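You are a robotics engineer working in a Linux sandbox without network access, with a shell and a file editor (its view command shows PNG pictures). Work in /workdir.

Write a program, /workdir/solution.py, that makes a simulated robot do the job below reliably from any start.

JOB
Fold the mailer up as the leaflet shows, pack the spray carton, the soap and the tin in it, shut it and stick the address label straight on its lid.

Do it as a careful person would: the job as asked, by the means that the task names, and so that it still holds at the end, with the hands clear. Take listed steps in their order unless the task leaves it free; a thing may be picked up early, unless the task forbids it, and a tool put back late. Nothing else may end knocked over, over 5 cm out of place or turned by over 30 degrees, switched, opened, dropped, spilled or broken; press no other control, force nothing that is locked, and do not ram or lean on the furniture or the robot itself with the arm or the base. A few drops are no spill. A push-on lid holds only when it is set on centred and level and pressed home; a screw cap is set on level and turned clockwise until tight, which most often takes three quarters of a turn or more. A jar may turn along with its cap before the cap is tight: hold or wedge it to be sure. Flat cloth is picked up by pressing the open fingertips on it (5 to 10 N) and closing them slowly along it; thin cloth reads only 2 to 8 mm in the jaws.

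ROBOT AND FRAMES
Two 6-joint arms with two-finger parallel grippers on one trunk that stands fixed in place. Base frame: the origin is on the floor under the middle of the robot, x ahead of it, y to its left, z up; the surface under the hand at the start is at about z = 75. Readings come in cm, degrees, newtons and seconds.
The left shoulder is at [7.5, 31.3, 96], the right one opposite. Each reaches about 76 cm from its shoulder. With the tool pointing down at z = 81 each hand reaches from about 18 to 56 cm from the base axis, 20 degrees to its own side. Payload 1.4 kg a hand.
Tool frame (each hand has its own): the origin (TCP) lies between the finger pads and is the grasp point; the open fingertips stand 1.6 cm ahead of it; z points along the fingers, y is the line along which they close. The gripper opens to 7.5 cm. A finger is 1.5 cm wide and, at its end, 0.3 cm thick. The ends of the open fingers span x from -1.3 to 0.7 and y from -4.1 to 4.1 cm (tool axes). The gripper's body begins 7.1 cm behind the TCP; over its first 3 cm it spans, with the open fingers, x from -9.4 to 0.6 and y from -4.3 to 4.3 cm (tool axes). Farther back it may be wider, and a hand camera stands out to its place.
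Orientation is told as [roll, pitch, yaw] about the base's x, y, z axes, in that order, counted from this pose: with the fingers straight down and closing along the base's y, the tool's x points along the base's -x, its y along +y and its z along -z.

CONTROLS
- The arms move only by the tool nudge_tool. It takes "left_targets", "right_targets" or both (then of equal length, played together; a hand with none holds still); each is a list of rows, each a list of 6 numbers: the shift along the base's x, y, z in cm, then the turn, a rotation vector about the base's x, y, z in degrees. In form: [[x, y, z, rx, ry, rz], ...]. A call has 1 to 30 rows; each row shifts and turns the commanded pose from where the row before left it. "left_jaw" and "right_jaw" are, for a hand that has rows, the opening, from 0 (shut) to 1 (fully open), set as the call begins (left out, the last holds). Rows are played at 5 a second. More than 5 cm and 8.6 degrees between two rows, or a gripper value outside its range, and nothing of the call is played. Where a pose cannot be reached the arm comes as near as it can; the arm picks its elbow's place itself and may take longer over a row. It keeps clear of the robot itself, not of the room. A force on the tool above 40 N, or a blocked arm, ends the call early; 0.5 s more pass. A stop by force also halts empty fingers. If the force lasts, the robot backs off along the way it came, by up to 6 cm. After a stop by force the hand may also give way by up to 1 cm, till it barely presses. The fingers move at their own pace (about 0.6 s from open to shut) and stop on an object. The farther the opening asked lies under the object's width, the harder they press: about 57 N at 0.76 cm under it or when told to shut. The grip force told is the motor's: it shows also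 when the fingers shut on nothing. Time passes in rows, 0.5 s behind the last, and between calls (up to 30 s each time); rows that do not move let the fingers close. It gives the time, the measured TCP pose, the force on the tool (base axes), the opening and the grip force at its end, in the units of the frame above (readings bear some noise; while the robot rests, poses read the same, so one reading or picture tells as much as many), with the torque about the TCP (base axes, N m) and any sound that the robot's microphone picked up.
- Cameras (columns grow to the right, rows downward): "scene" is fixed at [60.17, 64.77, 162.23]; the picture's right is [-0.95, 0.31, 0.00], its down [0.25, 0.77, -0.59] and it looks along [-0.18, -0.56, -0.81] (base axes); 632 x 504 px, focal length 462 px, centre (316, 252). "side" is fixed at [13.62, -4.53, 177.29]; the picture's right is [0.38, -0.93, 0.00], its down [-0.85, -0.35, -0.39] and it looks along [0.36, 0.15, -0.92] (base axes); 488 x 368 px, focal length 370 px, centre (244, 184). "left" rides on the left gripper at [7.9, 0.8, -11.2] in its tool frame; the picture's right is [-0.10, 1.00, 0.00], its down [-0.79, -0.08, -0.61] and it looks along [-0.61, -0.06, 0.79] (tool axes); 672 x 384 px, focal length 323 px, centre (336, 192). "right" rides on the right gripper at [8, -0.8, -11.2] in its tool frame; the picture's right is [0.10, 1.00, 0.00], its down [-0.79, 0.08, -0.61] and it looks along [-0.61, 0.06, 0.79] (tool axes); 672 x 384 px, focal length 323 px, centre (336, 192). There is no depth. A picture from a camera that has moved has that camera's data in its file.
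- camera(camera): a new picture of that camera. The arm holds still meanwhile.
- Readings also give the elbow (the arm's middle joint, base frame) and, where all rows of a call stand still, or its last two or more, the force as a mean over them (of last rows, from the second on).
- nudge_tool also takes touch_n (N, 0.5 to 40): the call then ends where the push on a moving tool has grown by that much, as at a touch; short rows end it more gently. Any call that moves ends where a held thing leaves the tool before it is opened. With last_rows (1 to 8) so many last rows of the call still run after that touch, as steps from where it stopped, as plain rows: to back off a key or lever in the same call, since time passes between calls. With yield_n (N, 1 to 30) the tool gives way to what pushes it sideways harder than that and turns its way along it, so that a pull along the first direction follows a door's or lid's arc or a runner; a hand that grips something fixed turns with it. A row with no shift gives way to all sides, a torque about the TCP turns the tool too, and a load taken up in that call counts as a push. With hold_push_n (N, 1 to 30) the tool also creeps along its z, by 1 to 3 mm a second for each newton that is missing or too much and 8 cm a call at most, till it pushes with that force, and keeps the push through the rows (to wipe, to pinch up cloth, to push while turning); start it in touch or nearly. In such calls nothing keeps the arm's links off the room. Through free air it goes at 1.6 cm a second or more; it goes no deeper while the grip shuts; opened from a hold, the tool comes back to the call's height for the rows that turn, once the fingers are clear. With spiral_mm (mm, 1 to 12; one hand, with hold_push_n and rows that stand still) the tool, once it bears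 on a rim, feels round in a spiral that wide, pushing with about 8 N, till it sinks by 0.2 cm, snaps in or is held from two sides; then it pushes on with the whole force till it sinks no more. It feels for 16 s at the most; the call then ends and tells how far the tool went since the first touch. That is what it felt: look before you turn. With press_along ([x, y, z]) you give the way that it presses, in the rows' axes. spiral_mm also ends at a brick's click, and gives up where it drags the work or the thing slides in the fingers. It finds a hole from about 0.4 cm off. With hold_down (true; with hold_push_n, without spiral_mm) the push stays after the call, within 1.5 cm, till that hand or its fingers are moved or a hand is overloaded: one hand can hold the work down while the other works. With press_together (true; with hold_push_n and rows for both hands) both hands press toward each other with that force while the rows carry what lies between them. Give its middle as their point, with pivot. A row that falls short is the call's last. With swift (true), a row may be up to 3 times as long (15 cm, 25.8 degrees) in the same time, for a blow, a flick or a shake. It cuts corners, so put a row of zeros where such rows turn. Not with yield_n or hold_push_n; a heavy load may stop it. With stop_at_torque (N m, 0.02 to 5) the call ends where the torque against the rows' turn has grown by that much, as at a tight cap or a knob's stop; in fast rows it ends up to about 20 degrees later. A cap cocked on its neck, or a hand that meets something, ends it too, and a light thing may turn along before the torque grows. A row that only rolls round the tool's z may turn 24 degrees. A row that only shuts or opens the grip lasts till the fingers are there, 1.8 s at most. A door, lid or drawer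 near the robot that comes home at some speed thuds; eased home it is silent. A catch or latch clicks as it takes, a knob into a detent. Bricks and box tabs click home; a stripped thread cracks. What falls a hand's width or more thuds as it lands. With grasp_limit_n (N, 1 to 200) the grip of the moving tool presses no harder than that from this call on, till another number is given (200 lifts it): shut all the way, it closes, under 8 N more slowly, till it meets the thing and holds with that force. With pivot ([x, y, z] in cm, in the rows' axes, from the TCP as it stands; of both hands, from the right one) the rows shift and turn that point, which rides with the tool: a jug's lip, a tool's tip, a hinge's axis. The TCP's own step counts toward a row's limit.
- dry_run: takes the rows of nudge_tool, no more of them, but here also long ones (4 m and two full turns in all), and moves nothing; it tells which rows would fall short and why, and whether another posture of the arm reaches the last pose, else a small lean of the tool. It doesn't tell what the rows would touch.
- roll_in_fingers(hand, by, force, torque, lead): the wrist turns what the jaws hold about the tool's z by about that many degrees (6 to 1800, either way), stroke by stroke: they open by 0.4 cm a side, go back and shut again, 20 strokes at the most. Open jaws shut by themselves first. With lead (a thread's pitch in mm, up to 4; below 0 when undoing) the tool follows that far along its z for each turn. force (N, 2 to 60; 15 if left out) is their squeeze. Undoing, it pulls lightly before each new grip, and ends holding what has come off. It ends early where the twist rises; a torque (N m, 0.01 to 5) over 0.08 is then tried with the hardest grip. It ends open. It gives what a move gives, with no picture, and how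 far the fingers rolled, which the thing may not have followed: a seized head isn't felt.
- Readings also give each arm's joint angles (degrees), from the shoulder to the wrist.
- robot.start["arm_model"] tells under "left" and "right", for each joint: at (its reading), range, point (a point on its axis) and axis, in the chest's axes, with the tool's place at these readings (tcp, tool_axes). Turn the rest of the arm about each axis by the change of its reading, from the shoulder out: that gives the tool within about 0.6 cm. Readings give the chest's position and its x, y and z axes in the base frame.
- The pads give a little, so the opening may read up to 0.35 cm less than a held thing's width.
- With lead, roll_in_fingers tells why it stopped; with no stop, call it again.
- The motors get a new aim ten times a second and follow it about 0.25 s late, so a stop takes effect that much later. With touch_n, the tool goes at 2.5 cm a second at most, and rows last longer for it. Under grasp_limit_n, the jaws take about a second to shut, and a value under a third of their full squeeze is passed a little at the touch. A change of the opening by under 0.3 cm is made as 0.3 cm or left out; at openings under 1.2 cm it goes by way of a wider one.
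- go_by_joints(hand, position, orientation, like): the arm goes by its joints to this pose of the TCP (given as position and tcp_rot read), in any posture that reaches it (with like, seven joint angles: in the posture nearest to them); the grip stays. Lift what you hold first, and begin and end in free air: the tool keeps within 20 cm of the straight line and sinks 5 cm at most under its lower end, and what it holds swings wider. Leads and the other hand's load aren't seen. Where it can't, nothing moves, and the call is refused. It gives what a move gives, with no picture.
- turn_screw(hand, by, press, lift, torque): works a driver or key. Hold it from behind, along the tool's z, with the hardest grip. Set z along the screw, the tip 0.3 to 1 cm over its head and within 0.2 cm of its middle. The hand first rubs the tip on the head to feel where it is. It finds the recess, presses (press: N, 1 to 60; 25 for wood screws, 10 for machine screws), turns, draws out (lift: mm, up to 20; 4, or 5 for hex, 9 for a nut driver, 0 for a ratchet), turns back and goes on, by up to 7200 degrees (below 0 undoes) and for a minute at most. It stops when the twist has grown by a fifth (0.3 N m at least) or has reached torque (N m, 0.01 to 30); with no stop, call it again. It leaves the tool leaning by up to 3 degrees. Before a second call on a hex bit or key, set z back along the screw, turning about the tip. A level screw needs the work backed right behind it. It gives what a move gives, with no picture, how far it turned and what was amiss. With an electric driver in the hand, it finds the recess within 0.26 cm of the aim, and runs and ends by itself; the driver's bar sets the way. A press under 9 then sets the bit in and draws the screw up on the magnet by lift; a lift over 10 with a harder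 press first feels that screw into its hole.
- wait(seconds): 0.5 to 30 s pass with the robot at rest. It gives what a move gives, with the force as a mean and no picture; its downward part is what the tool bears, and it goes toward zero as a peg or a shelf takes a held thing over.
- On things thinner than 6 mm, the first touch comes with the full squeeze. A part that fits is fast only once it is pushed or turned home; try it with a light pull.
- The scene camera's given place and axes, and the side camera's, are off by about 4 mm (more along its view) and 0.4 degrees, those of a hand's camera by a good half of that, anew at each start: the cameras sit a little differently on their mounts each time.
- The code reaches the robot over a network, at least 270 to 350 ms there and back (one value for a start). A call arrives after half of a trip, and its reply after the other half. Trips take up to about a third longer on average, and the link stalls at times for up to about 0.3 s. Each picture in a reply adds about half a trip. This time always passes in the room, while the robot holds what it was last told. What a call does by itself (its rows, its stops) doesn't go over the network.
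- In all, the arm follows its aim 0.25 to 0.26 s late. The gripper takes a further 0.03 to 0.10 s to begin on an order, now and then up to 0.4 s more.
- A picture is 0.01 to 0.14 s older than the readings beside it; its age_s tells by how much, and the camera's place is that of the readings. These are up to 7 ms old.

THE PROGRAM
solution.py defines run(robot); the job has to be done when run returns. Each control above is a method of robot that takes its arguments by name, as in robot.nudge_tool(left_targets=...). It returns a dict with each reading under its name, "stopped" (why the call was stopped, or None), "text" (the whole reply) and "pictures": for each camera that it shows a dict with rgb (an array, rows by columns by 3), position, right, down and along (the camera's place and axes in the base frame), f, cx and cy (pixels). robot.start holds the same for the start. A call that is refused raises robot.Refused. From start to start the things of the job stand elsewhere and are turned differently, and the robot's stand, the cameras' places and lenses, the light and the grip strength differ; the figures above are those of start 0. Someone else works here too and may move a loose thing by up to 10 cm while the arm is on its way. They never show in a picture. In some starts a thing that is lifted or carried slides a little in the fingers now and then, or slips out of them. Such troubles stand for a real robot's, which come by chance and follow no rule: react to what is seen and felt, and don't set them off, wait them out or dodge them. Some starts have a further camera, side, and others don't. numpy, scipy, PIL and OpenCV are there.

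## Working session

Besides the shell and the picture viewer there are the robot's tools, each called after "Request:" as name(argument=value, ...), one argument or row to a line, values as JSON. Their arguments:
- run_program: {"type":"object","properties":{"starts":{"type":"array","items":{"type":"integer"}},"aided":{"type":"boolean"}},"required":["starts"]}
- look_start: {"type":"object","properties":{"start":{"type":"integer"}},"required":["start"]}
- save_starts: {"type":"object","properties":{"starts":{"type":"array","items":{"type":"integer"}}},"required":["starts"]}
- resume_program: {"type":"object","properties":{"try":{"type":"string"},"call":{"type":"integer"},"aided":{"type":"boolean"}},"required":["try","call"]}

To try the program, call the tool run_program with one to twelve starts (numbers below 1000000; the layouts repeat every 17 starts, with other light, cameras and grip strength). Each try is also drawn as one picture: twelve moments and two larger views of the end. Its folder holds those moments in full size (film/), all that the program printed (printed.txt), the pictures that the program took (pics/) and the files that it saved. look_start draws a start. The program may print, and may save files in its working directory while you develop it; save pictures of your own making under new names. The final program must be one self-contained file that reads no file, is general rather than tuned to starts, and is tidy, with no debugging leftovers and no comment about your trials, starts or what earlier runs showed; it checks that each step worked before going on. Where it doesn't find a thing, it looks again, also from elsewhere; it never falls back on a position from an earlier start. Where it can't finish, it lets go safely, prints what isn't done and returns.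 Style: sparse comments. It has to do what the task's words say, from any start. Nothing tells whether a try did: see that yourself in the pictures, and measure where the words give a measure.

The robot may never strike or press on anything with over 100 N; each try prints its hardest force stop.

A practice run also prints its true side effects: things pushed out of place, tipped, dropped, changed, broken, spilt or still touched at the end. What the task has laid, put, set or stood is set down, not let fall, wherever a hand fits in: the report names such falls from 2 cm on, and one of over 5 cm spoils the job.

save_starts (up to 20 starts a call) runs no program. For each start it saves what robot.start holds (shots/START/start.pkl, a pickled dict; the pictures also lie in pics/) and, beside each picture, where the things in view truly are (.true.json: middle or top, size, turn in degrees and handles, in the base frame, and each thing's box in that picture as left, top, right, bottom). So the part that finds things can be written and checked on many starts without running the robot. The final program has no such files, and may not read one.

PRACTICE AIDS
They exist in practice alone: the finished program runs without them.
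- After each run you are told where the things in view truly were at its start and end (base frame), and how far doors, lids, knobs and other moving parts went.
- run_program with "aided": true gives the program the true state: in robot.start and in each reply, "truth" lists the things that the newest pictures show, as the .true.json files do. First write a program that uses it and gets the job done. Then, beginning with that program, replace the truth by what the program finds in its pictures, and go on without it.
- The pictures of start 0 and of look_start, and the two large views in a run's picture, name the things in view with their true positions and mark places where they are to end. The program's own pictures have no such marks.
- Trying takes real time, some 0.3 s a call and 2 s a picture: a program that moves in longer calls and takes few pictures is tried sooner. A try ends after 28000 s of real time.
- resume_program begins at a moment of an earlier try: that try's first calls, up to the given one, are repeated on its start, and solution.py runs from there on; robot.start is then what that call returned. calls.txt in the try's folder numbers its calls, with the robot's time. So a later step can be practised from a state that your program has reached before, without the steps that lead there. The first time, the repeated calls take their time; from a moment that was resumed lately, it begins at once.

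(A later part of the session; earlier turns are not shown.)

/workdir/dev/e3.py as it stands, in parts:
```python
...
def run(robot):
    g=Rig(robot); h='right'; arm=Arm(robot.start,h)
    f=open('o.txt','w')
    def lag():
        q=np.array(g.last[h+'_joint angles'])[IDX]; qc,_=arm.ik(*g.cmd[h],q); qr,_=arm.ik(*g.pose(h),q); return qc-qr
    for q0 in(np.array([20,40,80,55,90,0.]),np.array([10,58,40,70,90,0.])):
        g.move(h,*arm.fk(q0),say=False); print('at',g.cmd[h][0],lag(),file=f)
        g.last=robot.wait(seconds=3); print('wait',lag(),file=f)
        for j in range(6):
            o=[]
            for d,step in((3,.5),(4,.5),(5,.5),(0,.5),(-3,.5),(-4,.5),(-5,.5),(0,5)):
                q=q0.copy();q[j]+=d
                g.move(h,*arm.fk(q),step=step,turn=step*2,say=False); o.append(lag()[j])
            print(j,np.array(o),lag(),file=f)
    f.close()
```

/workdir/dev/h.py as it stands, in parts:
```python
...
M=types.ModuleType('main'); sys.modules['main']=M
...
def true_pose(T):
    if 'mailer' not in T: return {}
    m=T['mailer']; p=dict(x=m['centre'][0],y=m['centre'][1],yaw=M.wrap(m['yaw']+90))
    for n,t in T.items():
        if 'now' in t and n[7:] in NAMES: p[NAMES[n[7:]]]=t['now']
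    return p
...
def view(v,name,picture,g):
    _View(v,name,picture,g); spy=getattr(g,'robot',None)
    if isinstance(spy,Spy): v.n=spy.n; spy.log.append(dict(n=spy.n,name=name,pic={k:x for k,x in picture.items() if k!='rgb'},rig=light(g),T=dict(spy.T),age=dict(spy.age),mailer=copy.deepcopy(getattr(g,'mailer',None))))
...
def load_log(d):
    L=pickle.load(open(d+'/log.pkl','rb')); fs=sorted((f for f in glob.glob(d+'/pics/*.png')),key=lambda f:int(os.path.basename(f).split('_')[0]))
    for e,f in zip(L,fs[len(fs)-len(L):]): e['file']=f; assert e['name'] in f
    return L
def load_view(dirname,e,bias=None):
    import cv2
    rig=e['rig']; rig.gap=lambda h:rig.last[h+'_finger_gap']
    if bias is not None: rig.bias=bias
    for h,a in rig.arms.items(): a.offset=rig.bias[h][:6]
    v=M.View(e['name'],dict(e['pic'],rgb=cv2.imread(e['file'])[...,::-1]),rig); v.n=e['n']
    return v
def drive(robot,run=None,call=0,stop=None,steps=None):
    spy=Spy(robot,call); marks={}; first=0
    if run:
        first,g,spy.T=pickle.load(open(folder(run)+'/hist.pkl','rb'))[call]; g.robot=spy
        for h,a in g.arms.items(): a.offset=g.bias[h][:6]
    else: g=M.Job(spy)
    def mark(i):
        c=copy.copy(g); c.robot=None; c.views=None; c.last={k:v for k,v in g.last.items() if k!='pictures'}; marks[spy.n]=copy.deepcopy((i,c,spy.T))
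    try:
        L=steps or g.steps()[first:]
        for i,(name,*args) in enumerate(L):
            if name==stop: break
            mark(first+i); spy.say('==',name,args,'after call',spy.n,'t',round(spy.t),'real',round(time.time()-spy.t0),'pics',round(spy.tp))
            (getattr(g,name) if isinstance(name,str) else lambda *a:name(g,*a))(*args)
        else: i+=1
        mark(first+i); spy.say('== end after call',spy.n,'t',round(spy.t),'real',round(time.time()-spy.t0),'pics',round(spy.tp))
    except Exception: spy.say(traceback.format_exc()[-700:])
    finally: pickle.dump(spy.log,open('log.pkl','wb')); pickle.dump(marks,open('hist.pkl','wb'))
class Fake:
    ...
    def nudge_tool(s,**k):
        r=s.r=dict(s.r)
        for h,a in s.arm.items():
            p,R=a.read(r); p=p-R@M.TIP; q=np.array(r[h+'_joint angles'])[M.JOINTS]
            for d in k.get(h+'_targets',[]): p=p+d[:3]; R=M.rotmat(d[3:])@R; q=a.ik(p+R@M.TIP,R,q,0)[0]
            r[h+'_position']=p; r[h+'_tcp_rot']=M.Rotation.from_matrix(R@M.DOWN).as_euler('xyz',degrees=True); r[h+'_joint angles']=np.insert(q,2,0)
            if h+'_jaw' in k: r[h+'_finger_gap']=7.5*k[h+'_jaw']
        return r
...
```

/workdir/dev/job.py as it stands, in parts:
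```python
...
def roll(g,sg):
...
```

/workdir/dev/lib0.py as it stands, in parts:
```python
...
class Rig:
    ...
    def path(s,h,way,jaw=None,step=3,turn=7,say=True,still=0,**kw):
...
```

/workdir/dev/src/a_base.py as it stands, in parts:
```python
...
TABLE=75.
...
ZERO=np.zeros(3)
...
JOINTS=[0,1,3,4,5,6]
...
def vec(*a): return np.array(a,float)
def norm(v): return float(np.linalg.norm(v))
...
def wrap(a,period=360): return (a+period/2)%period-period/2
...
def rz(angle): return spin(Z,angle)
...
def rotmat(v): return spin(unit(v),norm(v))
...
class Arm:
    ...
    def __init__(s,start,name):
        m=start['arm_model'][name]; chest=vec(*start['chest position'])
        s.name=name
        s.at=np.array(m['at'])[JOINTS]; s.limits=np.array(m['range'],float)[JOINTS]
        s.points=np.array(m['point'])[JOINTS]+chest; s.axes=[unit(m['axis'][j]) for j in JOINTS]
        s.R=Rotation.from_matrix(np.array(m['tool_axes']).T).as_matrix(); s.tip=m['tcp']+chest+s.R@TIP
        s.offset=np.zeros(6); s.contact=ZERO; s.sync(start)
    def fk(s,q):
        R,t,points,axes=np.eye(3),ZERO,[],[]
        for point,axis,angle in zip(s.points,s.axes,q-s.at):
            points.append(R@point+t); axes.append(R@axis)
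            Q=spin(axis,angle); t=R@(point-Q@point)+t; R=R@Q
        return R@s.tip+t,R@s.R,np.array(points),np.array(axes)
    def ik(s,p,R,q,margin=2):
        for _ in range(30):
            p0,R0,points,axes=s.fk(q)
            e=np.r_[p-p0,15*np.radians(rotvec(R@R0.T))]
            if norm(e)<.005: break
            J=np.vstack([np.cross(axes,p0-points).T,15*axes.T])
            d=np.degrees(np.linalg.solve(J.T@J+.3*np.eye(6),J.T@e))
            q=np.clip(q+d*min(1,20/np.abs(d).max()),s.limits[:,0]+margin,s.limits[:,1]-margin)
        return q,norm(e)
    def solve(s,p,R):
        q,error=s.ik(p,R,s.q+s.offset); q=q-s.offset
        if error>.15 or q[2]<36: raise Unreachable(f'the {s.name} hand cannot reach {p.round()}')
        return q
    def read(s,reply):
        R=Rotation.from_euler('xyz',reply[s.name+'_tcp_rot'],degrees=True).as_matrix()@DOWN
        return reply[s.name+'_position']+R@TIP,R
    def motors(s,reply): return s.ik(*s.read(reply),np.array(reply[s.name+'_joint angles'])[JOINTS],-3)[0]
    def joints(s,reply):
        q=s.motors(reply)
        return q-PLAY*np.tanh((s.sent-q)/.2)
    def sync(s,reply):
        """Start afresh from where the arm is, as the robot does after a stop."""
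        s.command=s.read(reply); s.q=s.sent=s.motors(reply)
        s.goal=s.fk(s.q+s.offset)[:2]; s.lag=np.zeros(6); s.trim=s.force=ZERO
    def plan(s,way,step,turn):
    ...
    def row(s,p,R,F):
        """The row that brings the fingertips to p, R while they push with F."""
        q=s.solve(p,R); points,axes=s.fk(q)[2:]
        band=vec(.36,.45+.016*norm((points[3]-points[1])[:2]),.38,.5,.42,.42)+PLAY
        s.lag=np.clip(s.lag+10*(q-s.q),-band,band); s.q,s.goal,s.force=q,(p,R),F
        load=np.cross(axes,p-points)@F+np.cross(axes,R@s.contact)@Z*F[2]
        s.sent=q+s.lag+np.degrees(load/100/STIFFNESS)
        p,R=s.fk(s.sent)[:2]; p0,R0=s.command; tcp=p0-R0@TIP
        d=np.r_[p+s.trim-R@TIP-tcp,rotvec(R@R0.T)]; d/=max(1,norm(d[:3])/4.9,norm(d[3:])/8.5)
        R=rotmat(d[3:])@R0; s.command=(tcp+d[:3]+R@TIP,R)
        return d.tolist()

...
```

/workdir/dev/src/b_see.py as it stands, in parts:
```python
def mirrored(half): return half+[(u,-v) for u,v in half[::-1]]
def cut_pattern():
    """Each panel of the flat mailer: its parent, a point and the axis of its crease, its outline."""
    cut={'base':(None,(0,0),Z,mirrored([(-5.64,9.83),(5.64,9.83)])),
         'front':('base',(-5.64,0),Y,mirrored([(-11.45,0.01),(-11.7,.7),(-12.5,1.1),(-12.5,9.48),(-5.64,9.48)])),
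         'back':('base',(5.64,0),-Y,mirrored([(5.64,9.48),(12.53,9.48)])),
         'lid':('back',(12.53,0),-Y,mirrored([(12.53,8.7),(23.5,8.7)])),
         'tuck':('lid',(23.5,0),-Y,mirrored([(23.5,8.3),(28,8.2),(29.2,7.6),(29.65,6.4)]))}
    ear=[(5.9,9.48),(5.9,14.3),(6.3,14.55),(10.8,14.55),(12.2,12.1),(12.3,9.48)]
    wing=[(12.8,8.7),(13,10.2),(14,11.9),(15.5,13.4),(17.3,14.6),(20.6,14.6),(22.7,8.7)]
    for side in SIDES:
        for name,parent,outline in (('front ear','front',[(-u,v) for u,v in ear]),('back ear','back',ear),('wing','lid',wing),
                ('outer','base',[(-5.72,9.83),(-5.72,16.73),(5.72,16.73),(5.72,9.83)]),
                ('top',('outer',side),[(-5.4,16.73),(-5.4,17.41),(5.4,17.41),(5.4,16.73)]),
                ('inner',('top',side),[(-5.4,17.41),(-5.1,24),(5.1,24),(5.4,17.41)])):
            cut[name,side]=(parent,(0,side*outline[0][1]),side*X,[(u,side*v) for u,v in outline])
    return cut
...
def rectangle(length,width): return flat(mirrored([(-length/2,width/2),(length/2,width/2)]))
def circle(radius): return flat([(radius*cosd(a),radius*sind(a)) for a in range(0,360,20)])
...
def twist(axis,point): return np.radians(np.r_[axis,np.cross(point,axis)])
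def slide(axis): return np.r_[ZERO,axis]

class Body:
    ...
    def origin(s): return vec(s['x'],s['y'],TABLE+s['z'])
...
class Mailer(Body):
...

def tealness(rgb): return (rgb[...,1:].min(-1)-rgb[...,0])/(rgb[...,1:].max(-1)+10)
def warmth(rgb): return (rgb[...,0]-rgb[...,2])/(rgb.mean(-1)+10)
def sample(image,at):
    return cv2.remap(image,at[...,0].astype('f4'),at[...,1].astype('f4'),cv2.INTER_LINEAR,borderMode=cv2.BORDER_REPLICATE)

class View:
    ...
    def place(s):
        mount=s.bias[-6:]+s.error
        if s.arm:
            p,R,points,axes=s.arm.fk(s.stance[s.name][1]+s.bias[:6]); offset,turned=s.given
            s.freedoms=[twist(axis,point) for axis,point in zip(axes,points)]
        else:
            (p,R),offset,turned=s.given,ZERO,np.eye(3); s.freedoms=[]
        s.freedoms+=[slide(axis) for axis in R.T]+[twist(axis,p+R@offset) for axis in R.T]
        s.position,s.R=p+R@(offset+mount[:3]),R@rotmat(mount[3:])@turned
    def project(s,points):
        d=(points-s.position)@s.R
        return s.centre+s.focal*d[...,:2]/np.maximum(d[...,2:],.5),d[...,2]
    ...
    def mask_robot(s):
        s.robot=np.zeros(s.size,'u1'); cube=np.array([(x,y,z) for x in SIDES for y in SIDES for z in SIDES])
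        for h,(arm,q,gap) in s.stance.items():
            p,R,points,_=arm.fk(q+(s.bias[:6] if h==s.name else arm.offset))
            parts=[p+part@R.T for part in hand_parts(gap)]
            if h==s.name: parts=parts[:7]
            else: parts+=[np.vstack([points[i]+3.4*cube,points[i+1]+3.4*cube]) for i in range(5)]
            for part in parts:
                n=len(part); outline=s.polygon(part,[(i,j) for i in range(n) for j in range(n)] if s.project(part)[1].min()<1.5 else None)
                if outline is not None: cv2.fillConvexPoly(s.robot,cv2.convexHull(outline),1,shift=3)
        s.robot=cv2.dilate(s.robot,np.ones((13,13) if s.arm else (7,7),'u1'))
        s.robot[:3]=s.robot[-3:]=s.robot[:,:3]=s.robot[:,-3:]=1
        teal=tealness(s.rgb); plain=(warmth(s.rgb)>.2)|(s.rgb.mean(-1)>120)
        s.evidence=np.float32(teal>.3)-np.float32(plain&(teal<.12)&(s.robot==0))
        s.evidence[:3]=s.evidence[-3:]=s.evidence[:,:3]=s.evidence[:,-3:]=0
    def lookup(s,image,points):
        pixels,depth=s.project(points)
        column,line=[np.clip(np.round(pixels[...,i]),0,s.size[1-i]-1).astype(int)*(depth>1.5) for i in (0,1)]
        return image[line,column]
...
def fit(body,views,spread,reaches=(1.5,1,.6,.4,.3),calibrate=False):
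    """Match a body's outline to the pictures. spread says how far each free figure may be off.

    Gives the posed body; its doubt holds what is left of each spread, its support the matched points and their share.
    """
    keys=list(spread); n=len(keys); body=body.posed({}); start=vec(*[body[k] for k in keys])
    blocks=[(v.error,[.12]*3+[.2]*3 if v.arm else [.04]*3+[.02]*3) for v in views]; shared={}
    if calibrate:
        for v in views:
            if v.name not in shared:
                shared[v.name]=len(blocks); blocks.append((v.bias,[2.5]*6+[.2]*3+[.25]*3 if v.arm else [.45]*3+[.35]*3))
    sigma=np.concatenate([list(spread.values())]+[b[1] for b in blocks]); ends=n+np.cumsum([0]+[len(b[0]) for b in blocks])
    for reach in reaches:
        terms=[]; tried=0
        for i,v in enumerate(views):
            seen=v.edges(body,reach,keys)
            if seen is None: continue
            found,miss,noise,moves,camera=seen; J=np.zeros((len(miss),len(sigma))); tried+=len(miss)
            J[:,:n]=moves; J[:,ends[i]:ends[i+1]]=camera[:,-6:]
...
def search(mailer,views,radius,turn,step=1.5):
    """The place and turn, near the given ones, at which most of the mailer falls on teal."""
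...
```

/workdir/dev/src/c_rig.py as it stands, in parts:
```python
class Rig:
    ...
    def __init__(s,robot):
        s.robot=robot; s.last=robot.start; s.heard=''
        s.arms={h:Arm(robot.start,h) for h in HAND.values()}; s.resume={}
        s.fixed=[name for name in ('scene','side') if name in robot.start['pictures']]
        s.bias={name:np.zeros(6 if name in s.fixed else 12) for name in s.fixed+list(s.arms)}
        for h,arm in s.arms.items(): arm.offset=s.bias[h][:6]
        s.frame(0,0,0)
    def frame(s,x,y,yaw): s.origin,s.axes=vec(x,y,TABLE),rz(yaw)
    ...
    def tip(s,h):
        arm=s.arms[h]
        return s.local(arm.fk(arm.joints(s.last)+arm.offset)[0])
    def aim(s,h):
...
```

View /tmp/m.png

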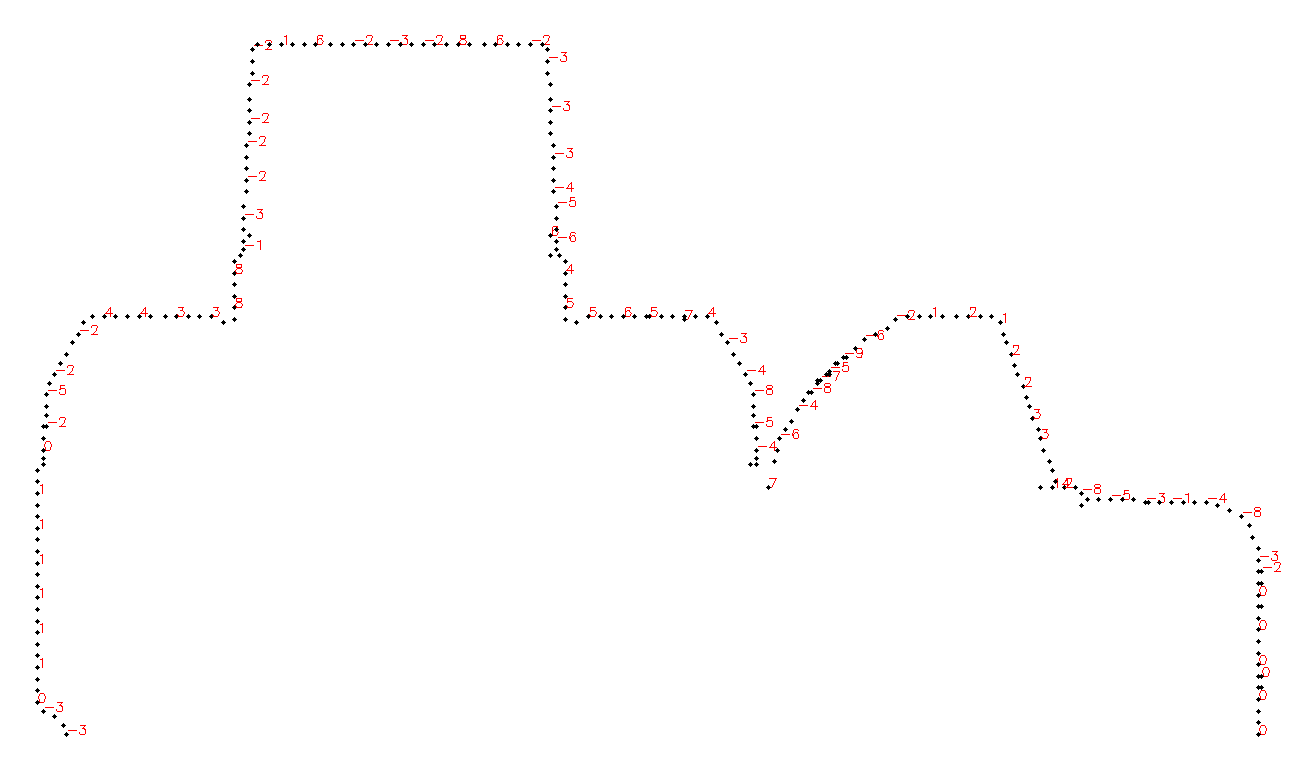

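```bash
cd /workdir; python3 - <<'E'
p='dev/src/a_base.py'; t=open(p).read()
t=t.replace("s.offset=np.zeros(6); s.contact=ZERO; s.sync(start)","s.bias=np.zeros(17); s.contact=ZERO; s.sync(start)")
t=t.replace('''    def fk(s,q):
        R,t,points,axes=np.eye(3),ZERO,[],[]
        for point,axis,angle in zip(s.points,s.axes,q-s.at):''','''    def fk(s,q,true=True):
        """Fingertips, tool axes, and the joints' points and axes: as they truly lie, or as they are read."""
        R,t,points,axes=np.eye(3),ZERO,[],[]
        if true:
            R=rotmat(vec(*s.bias[9:11],0)+s.lean); t=s.bias[6:9]+s.middle-R@s.middle; q=q+s.bias[:6]
        for point,axis,angle in zip(s.points,s.axes,q-s.at):''')
t=t.replace("        s.name=name\n","        side=1 if name=='left' else -1; s.name,s.lean,s.middle=name,vec(.2*side,-.9,0),vec(38,15*side,85)\n")
t=t.replace("def ik(s,p,R,q,margin=2):","def ik(s,p,R,q,margin=2,true=True):").replace("p0,R0,points,axes=s.fk(q)\n","p0,R0,points,axes=s.fk(q,true)\n")
t=t.replace("q,error=s.ik(p,R,s.q+s.offset); q=q-s.offset","q,error=s.ik(p,R,s.q)")
t=t.replace("[JOINTS],-3)[0]","[JOINTS],-3,False)[0]").replace("s.fk(s.q+s.offset)[:2]","s.fk(s.q)[:2]").replace("p,R=s.fk(s.sent)[:2]","p,R=s.fk(s.sent,False)[:2]")
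open(p,'w').write(t)
p='dev/src/c_rig.py'; t=open(p).read()
t=t.replace('''        s.bias={name:np.zeros(6 if name in s.fixed else 12) for name in s.fixed+list(s.arms)}
        for h,arm in s.arms.items(): arm.offset=s.bias[h][:6]
''','''        s.bias={name:s.arms[name].bias if name in s.arms else np.zeros(6) for name in s.fixed+list(s.arms)}
''').replace("arm.joints(s.last)+arm.offset","arm.joints(s.last)")
open(p,'w').write(t)
p='dev/src/b_see.py'; t=open(p).read()
t=t.replace("s.stance[s.name][1]+s.bias[:6])","s.stance[s.name][1])").replace("arm.fk(q+(s.bias[:6] if h==s.name else arm.offset))","arm.fk(q)")
t=t.replace("for axis,point in zip(axes,points)]\n","for axis,point in zip(axes,points)]\n            s.freedoms+=[slide(X),slide(Y),slide(Z),twist(X,s.arm.middle),twist(Y,s.arm.middle)]\n")
t=t.replace("[2.5]*6+[.2]*3+[.25]*3 if v.arm","[.7,.7,.7,3,2,3]+[1.5,1,.6,.2,.25]+[.2]*3+[.2]*3 if v.arm")
t=t.replace("ear=[(5.9,9.48),(5.9,14.3),(6.3,14.55),(10.8,14.55),(12.2,12.1),(12.3,9.48)]","ear=[(5.9,9.48),(5.9,14.3),(6.3,14.6),(10.8,14.6),(12.15,12.1),(12.3,9.48)]").replace("5.72,","5.78,")
t=t.replace("(13,10.2),(14,11.9),(15.5,13.4),(17.3,14.6)","(13.05,10.2),(14.05,11.85),(15.55,13.35),(17.3,14.6)")
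t=t.replace("def tealness(rgb)",'''def prism(outline,height):
    top=outline+height*Z
    return [top]+[np.array([a,b,b-height*Z,a-height*Z]) for a,b in zip(top,np.roll(top,-1,0))]

class Carton(Body):
    name,side,size='spray carton',1,(10.5,3.4,1.8); shape=prism(rectangle(*size[:2]),size[2])
    looks=[(rectangle(10.5,3.4),(205,203,197))]; turns=range(0,180,12)
    @staticmethod
    def contrast(view): return -100*np.abs(warmth(view.rgb))
    @staticmethod
    def is_edge(inside,outside): return (np.abs(warmth(inside))<np.abs(warmth(outside))-.08)&(inside.mean(-1)>50)

class Soap(Body):
    name,side,size='soap',-1,(7,4.6,1.7); shape=prism(rectangle(*size[:2]),size[2])
    looks=[(rectangle(7,4.6),(195,145,165)),(rectangle(4.4,2.6),(200,185,175))]; turns=range(0,180,15)
    @staticmethod
    def contrast(view): return 200*pinkness(view.rgb)
    @staticmethod
    def is_edge(inside,outside): return (pinkness(inside)>.04)&(pinkness(inside)>pinkness(outside)+.04)

class Tin(Body):
    name,side,size='tin',1,(4.6,4.6,1.6); shape=[circle(1.85)+1.6*Z]
    looks=[(circle(2.3),(150,120,55)),(circle(1.85),(65,80,65))]; turns=[0]
    @staticmethod
    def contrast(view): return view.rgb[...,2]-view.rgb[...,0]
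    @staticmethod
    def is_edge(inside,outside): return warmth(outside)>warmth(inside)+.15

class Label(Body):
    """Its x runs from the end that overhangs the feeder to the end that sticks on it."""
    name,side,size='address label',-1,(8,6,7.55); shape=[rectangle(8,6)+7.55*Z]
    looks=[(rectangle(12,11.8)+4.3*X,(65,70,82)),(rectangle(8,6),(205,205,208))]; turns=range(-72,73,9)
    @staticmethod
    def contrast(view): return view.rgb[...,2].copy()
    @staticmethod
    def is_edge(inside,outside): return (inside[...,2]>1.1*outside[...,2])&(np.abs(warmth(inside))<.25)
GOODS=(Carton,Tin,Soap)

def pinkness(rgb): return (rgb[...,::2].mean(-1)-rgb[...,1])/(rgb.mean(-1)+10)
def tealness(rgb)''')
t+='''
class Plan:
    """The pictures laid together as seen from straight above, at one height."""
    CORNER,CELL=vec(8,-64),.5
    def __init__(s,views,height):
        x,y=np.mgrid[:160,:264]; points=np.dstack([s.CORNER[0]+s.CELL*x,s.CORNER[1]+s.CELL*y,0*x+TABLE+height])
        total,weights=np.zeros((*x.shape,3),'f4')+1e-9*np.float32(WOOD),np.zeros(x.shape,'f4')+1e-9
        for v in views:
            pixels,depth=v.project(points); ray=np.linalg.norm(points-v.position,axis=-1)
            weight=(v.lookup(v.robot,points)==0)*((v.position[2]-TABLE-height)/ray)**4/np.maximum(ray,25)**1.5
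            total+=weight[...,None]*sample(v.rgb,pixels); weights+=weight
        s.rgb=total/weights[...,None]; s.seen=weights>1e-6
    def cell(s,points): return (points[...,:2]-s.CORNER)/s.CELL
    def spot(s,kind,near=None,radius=13):
        """The place that looks most like a kind of thing, and how much so."""
        def traits(rgb): return np.float32(np.dstack([np.log(rgb.mean(-1)+15),warmth(rgb),3*pinkness(rgb)]))
        image=traits(s.rgb); best=(-1,0,0,0); n=int((np.abs(kind.looks[0][0]).max()+1.5)/s.CELL)
        x,y=np.mgrid[:image.shape[0],:image.shape[1]]*s.CELL+s.CORNER[:,None,None]
        allowed=s.seen&(np.hypot(x-near[0],y-near[1])<radius if near is not None else (x>15)&(x<74))
        for yaw in kind.turns:
            model=np.zeros((8*n+4,8*n+4,3),'f4')+np.float32(WOOD); window=np.zeros(model.shape[:2],'u1')
            for outline,colour in kind.looks:
                corners=np.int32(8*(4*(outline@rz(yaw).T)[:,1::-1]/s.CELL+4*n+1.5))
                cv2.fillPoly(model,[corners],colour,shift=3); cv2.fillPoly(window,[corners],1,shift=3)
            model=traits(cv2.GaussianBlur(cv2.resize(model,(2*n+1,2*n+1),interpolation=cv2.INTER_AREA),(0,0),.6))
            window=cv2.dilate(window[2::4,2::4],np.ones((7,7),'u1')).astype('f4'); window/=window.sum()
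            model-=(model*window[...,None]).sum((0,1))
            shared=sum(cv2.filter2D(image[...,c],-1,model[...,c]*window) for c in range(3))
            spread=cv2.filter2D((image**2).sum(-1),-1,window)-(cv2.filter2D(image,-1,window)**2).sum(-1)
            score=allowed*2*shared/(spread+((model**2).sum(-1)*window).sum()); k=np.unravel_index(score.argmax(),score.shape)
            best=max(best,(score[k],x[k],y[k],yaw))
        return kind(x=best[1],y=best[2],yaw=best[3]),best[0]
'''
t=t.replace("def mirrored(half)","WOOD=(165,138,105)\ndef mirrored(half)")
open(p,'w').write(t)
p='dev/h.py'; t=open(p).read()
t=t.replace("    for h,a in rig.arms.items(): a.offset=rig.bias[h][:6]\n","""    for h,a in rig.arms.items(): a.bias=rig.bias[h]; sg=1 if h=='left' else -1; a.lean,a.middle=M.vec(.2*sg,-.9,0),M.vec(38,15*sg,85)
""").replace("        for h,a in g.arms.items(): a.offset=g.bias[h][:6]\n","").replace("a.ik(p+R@M.TIP,R,q,0)","a.ik(p+R@M.TIP,R,q,0,False)")
open(p,'w').write(t)
E
cat > /tmp/t2.py <<'E'
import sys; sys.path.insert(0,'/workdir/dev')
from h import *
from main import *
ims=[]
for d in sorted(glob.glob('runs/082_*')):
    L=load_log(d); bias=dict(scene=np.zeros(6),side=np.zeros(6),left=np.zeros(17),right=np.zeros(17))
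    V=[load_view(d,e,bias) for e in L]; T=L[-1]['T']; p=true_pose(T); t=time.time()
    m=search(Mailer(x=38.,y=5.),V[:4],21,54,3); S=dict(x=3,y=3,yaw=8)
    m=fit(m,V[:4],S,(4,3,2,1.5,1,.6,.4,.3),True)
    for v in V: v.place()
    m=fit(m,V,S,(2.5,2,1.5,1,.6,.4,.3),True)
    for v in V: v.mask_robot()
    print(d[-2:],np.array([m[a]-p[a] for a in S]),m.support,round(time.time()-t,1),'own',np.std([v.error for v in V[2:]],0)); print('   ',bias['left'],'\n   ',bias['right'])
    pickle.dump((bias,m.pose),open(d+'/cal.pkl','wb')); Q=rz(p['yaw']-m['yaw']); t=time.time()
    P=Plan(V,1.7); ims.append(np.uint8(P.rgb)[::-1,::-1])
    for kind in GOODS+(Label,):
        b,sc=(P if kind!=Label else Plan(V,7.55)).spot(kind); c=fit(b,V,dict(x=1,y=1,yaw=10),(1,.7,.5,.3,.3)); tr=T[kind.name]
        f=lambda b:np.r_[(vec(p['x'],p['y'],0)+Q@(b.origin()-m.origin()))[:2]-tr['centre'][:2],wrap(b['yaw']+p['yaw']-m['yaw']-tr['yaw']-90*(kind==Label),180)*(kind!=Tin)]
        print('    ',kind.name,round(sc,2),f(b),f(c),c.support,'at',(b.origin()-m.origin())[:2])
    print(round(time.time()-t,1))
cv2.imwrite('/tmp/m.png',cv2.resize(np.vstack([np.hstack(ims[:3]),np.hstack(ims[3:])]),None,fx=2,fy=2)[...,::-1])
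E
python3 /tmp/t2.py
```

```text
19 [-0.57 -0.09 -0.05] (3631, 0.9918055176181371) 2.2 own [0.05 0.03 0.04 0.08 0.12 0.07]
    [ 0.12  0.45  0.3   2.95  0.93  3.13  1.05 -0.26  0.01  0.07 -0.01 -0.03  0.06 -0.19 -0.03 -0.05 -0.03] 
    [-0.02  0.83  0.46  6.25  0.7  -5.01  2.45  0.57 -0.17 -0.03 -0.08 -0.13  0.09  0.    0.09 -0.02 -0.04]
     spray carton 0.8 [-0.16 -0.3   3.05] [-0.05 -0.12 -0.06] (765, 0.7688442211055276) at [ 2.57 32.49]
     tin 0.76 [ 0.05 -0.19  0.  ] [-0.06 -0.13  0.  ] (351, 0.9616438356164384) at [23.57 19.99]
     soap 0.75 [-0.01 -0.2  -7.95] [0.08 0.05 0.12] (727, 0.778372591006424) at [  4.07 -27.51]
     address label 0.84 [0.1  0.31 1.05] [ 0.01  0.2  -0.15] (291, 0.917981072555205) at [ 19.07 -33.51]
2.1
22 [ 0.14  0.24 -0.3 ] (3361, 0.9472942502818489) 2.2 own [0.07 0.02 0.02 0.07 0.11 0.07]
    [ 0.14  0.27  0.07 -0.34 -0.15 -2.01  0.14  0.14  0.2   0.01 -0.03  0.33  0.02 -0.21 -0.    0.03  0.01] 
    [-0.02  0.41 -0.04  0.19  0.02  3.41  0.37  0.15  0.13 -0.04  0.   -0.11  0.02 -0.17 -0.05 -0.11  0.01]
     spray carton 0.8 [-0.6  -0.29 -4.7 ] [-0.29 -0.19  0.31] (825, 0.9046052631578947) at [ 9.56 30.76]
     tin 0.76 [-0.42  0.16 -0.  ] [-0.21  0.08 -0.  ] (360, 1.0) at [19.56 15.26]
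     soap 0.71 [ 0.35  0.15 -3.7 ] [ 0.18  0.18 -0.07] (450, 0.6891271056661562) at [ -1.44 -35.24]
     address label 0.74 [-0.12  0.29 -2.7 ] [0.16 0.25 0.01] (269, 0.840625) at [  6.56 -42.24]
2.0
23 [ 0.01  0.03 -0.52] (3405, 0.951648965902739) 2.2 own [0.05 0.04 0.04 0.05 0.07 0.09]
    [-0.07  0.35  0.   -2.13 -1.29  0.12 -0.65  0.14  0.21  0.03  0.03 -0.06 -0.08 -0.14  0.08 -0.04  0.02] 
    [ 0.62  0.59  0.32  2.74  2.05 -1.04  1.36  0.26  0.31 -0.01  0.16  0.14 -0.02 -0.25 -0.   -0.   -0.  ]
     spray carton 0.88 [-0.21  0.2  -1.48] [-0.38 -0.02  0.77] (1463, 0.910392034847542) at [25.79 22.27]
     tin 0.76 [-0.51  0.17  0.  ] [-0.42  0.07  0.  ] (279, 0.9721254355400697) at [21.79 33.27]
     soap 0.76 [-0.09  0.11 -0.48] [ 0.29  0.09 -0.08] (451, 0.6927803379416283) at [  3.79 -35.73]
     address label 0.76 [0.19 0.21 0.52] [0.15 0.27 0.6 ] (379, 0.9110576923076923) at [ 15.79 -33.23]
2.1
27 [-0.19  0.26 -0.25] (3000, 0.940733772342427) 2.1 own [0.05 0.04 0.03 0.08 0.09 0.09]
    [ 0.42  0.35  0.29  1.93  0.72 -1.05  0.88 -0.02  0.06  0.04  0.04 -0.13  0.15 -0.16 -0.04 -0.19 -0.03] 
    [ 0.01  0.27  0.41  1.09 -0.82  2.39  0.57 -0.12  0.24  0.02  0.1   0.12 -0.15 -0.22 -0.01 -0.08  0.04]
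     spray carton 0.81 [ 0.06 -0.26  1.25] [-0.1  -0.06 -0.07] (995, 0.9004524886877828) at [24.69 28.74]
     tin 0.77 [-0.34 -0.58 -0.  ] [-0.08 -0.26 -0.  ] (134, 0.9305555555555556) at [-2.31 28.74]
     soap 0.62 [0.12 0.   2.25] [0.35 0.08 0.22] (244, 0.8243243243243243) at [ -7.31 -31.76]
     address label 0.72 [ 0.02 -0.03 -0.75] [ 0.12  0.06 -0.26] (365, 0.9681697612732095) at [  7.69 -31.26]
1.9
30 [-0.36  0.36  0.43] (3910, 0.9921339761481858) 2.4 own [0.06 0.03 0.03 0.05 0.11 0.08]
    [-0.06  0.46  0.05  1.15 -0.4   3.    0.25  0.53  0.23  0.05  0.14  0.32 -0.15 -0.26  0.08  0.1   0.02] 
    [ 0.05  0.66  0.27  1.39  0.31 -2.68  0.49  0.64  0.18 -0.09 -0.02  0.03 -0.02 -0.18 -0.1  -0.28 -0.01]
     spray carton 0.8 [ 0.1  -0.76  4.57] [ 0.29 -0.32 -0.06] (892, 0.8601735776277725) at [-0.14 32.44]
     tin 0.76 [ 0.14 -0.31  0.  ] [ 0.23 -0.3   0.  ] (369, 0.9710526315789474) at [18.86 23.94]
     soap 0.58 [-0.3   0.16 -6.43] [-0.28 -0.1   0.05] (939, 0.849005424954792) at [ 23.36 -21.56]
     address label 0.74 [-0.59  0.21 -4.43] [-0.33 -0.03 -0.77] (336, 0.9438202247191011) at [ 17.36 -33.56]
2.3
33 [0.05 0.14 0.41] (3687, 0.9882069150361833) 2.3 own [0.05 0.03 0.04 0.08 0.11 0.09]
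    [ 0.5   0.56  0.04 -0.43  1.37 -1.08  0.02 -0.29  0.12  0.01  0.04  0.03 -0.08 -0.08 -0.11  0.04  0.02] 
    [ 0.45  0.31  0.23  0.73  2.48 -3.71  0.43  0.82  0.24  0.03  0.07  0.18 -0.14 -0.15  0.05  0.03  0.01]
     spray carton 0.73 [ 0.14  0.11 -6.41] [ 0.28 -0.1  -0.18] (404, 0.9619047619047619) at [-6.95 40.26]
     tin 0.78 [ 0.16 -0.    0.  ] [ 0.22 -0.13  0.  ] (235, 0.9915611814345991) at [ 9.05 28.76]
     soap 0.67 [-0.25 -0.2  -3.41] [-0.3  -0.05 -0.08] (520, 0.7094133697135061) at [  8.55 -28.24]
     address label 0.76 [-0.53 -0.28  6.59] [-0.32 -0.03 -0.55] (467, 0.9749478079331941) at [ 19.55 -24.24]
2.1
```

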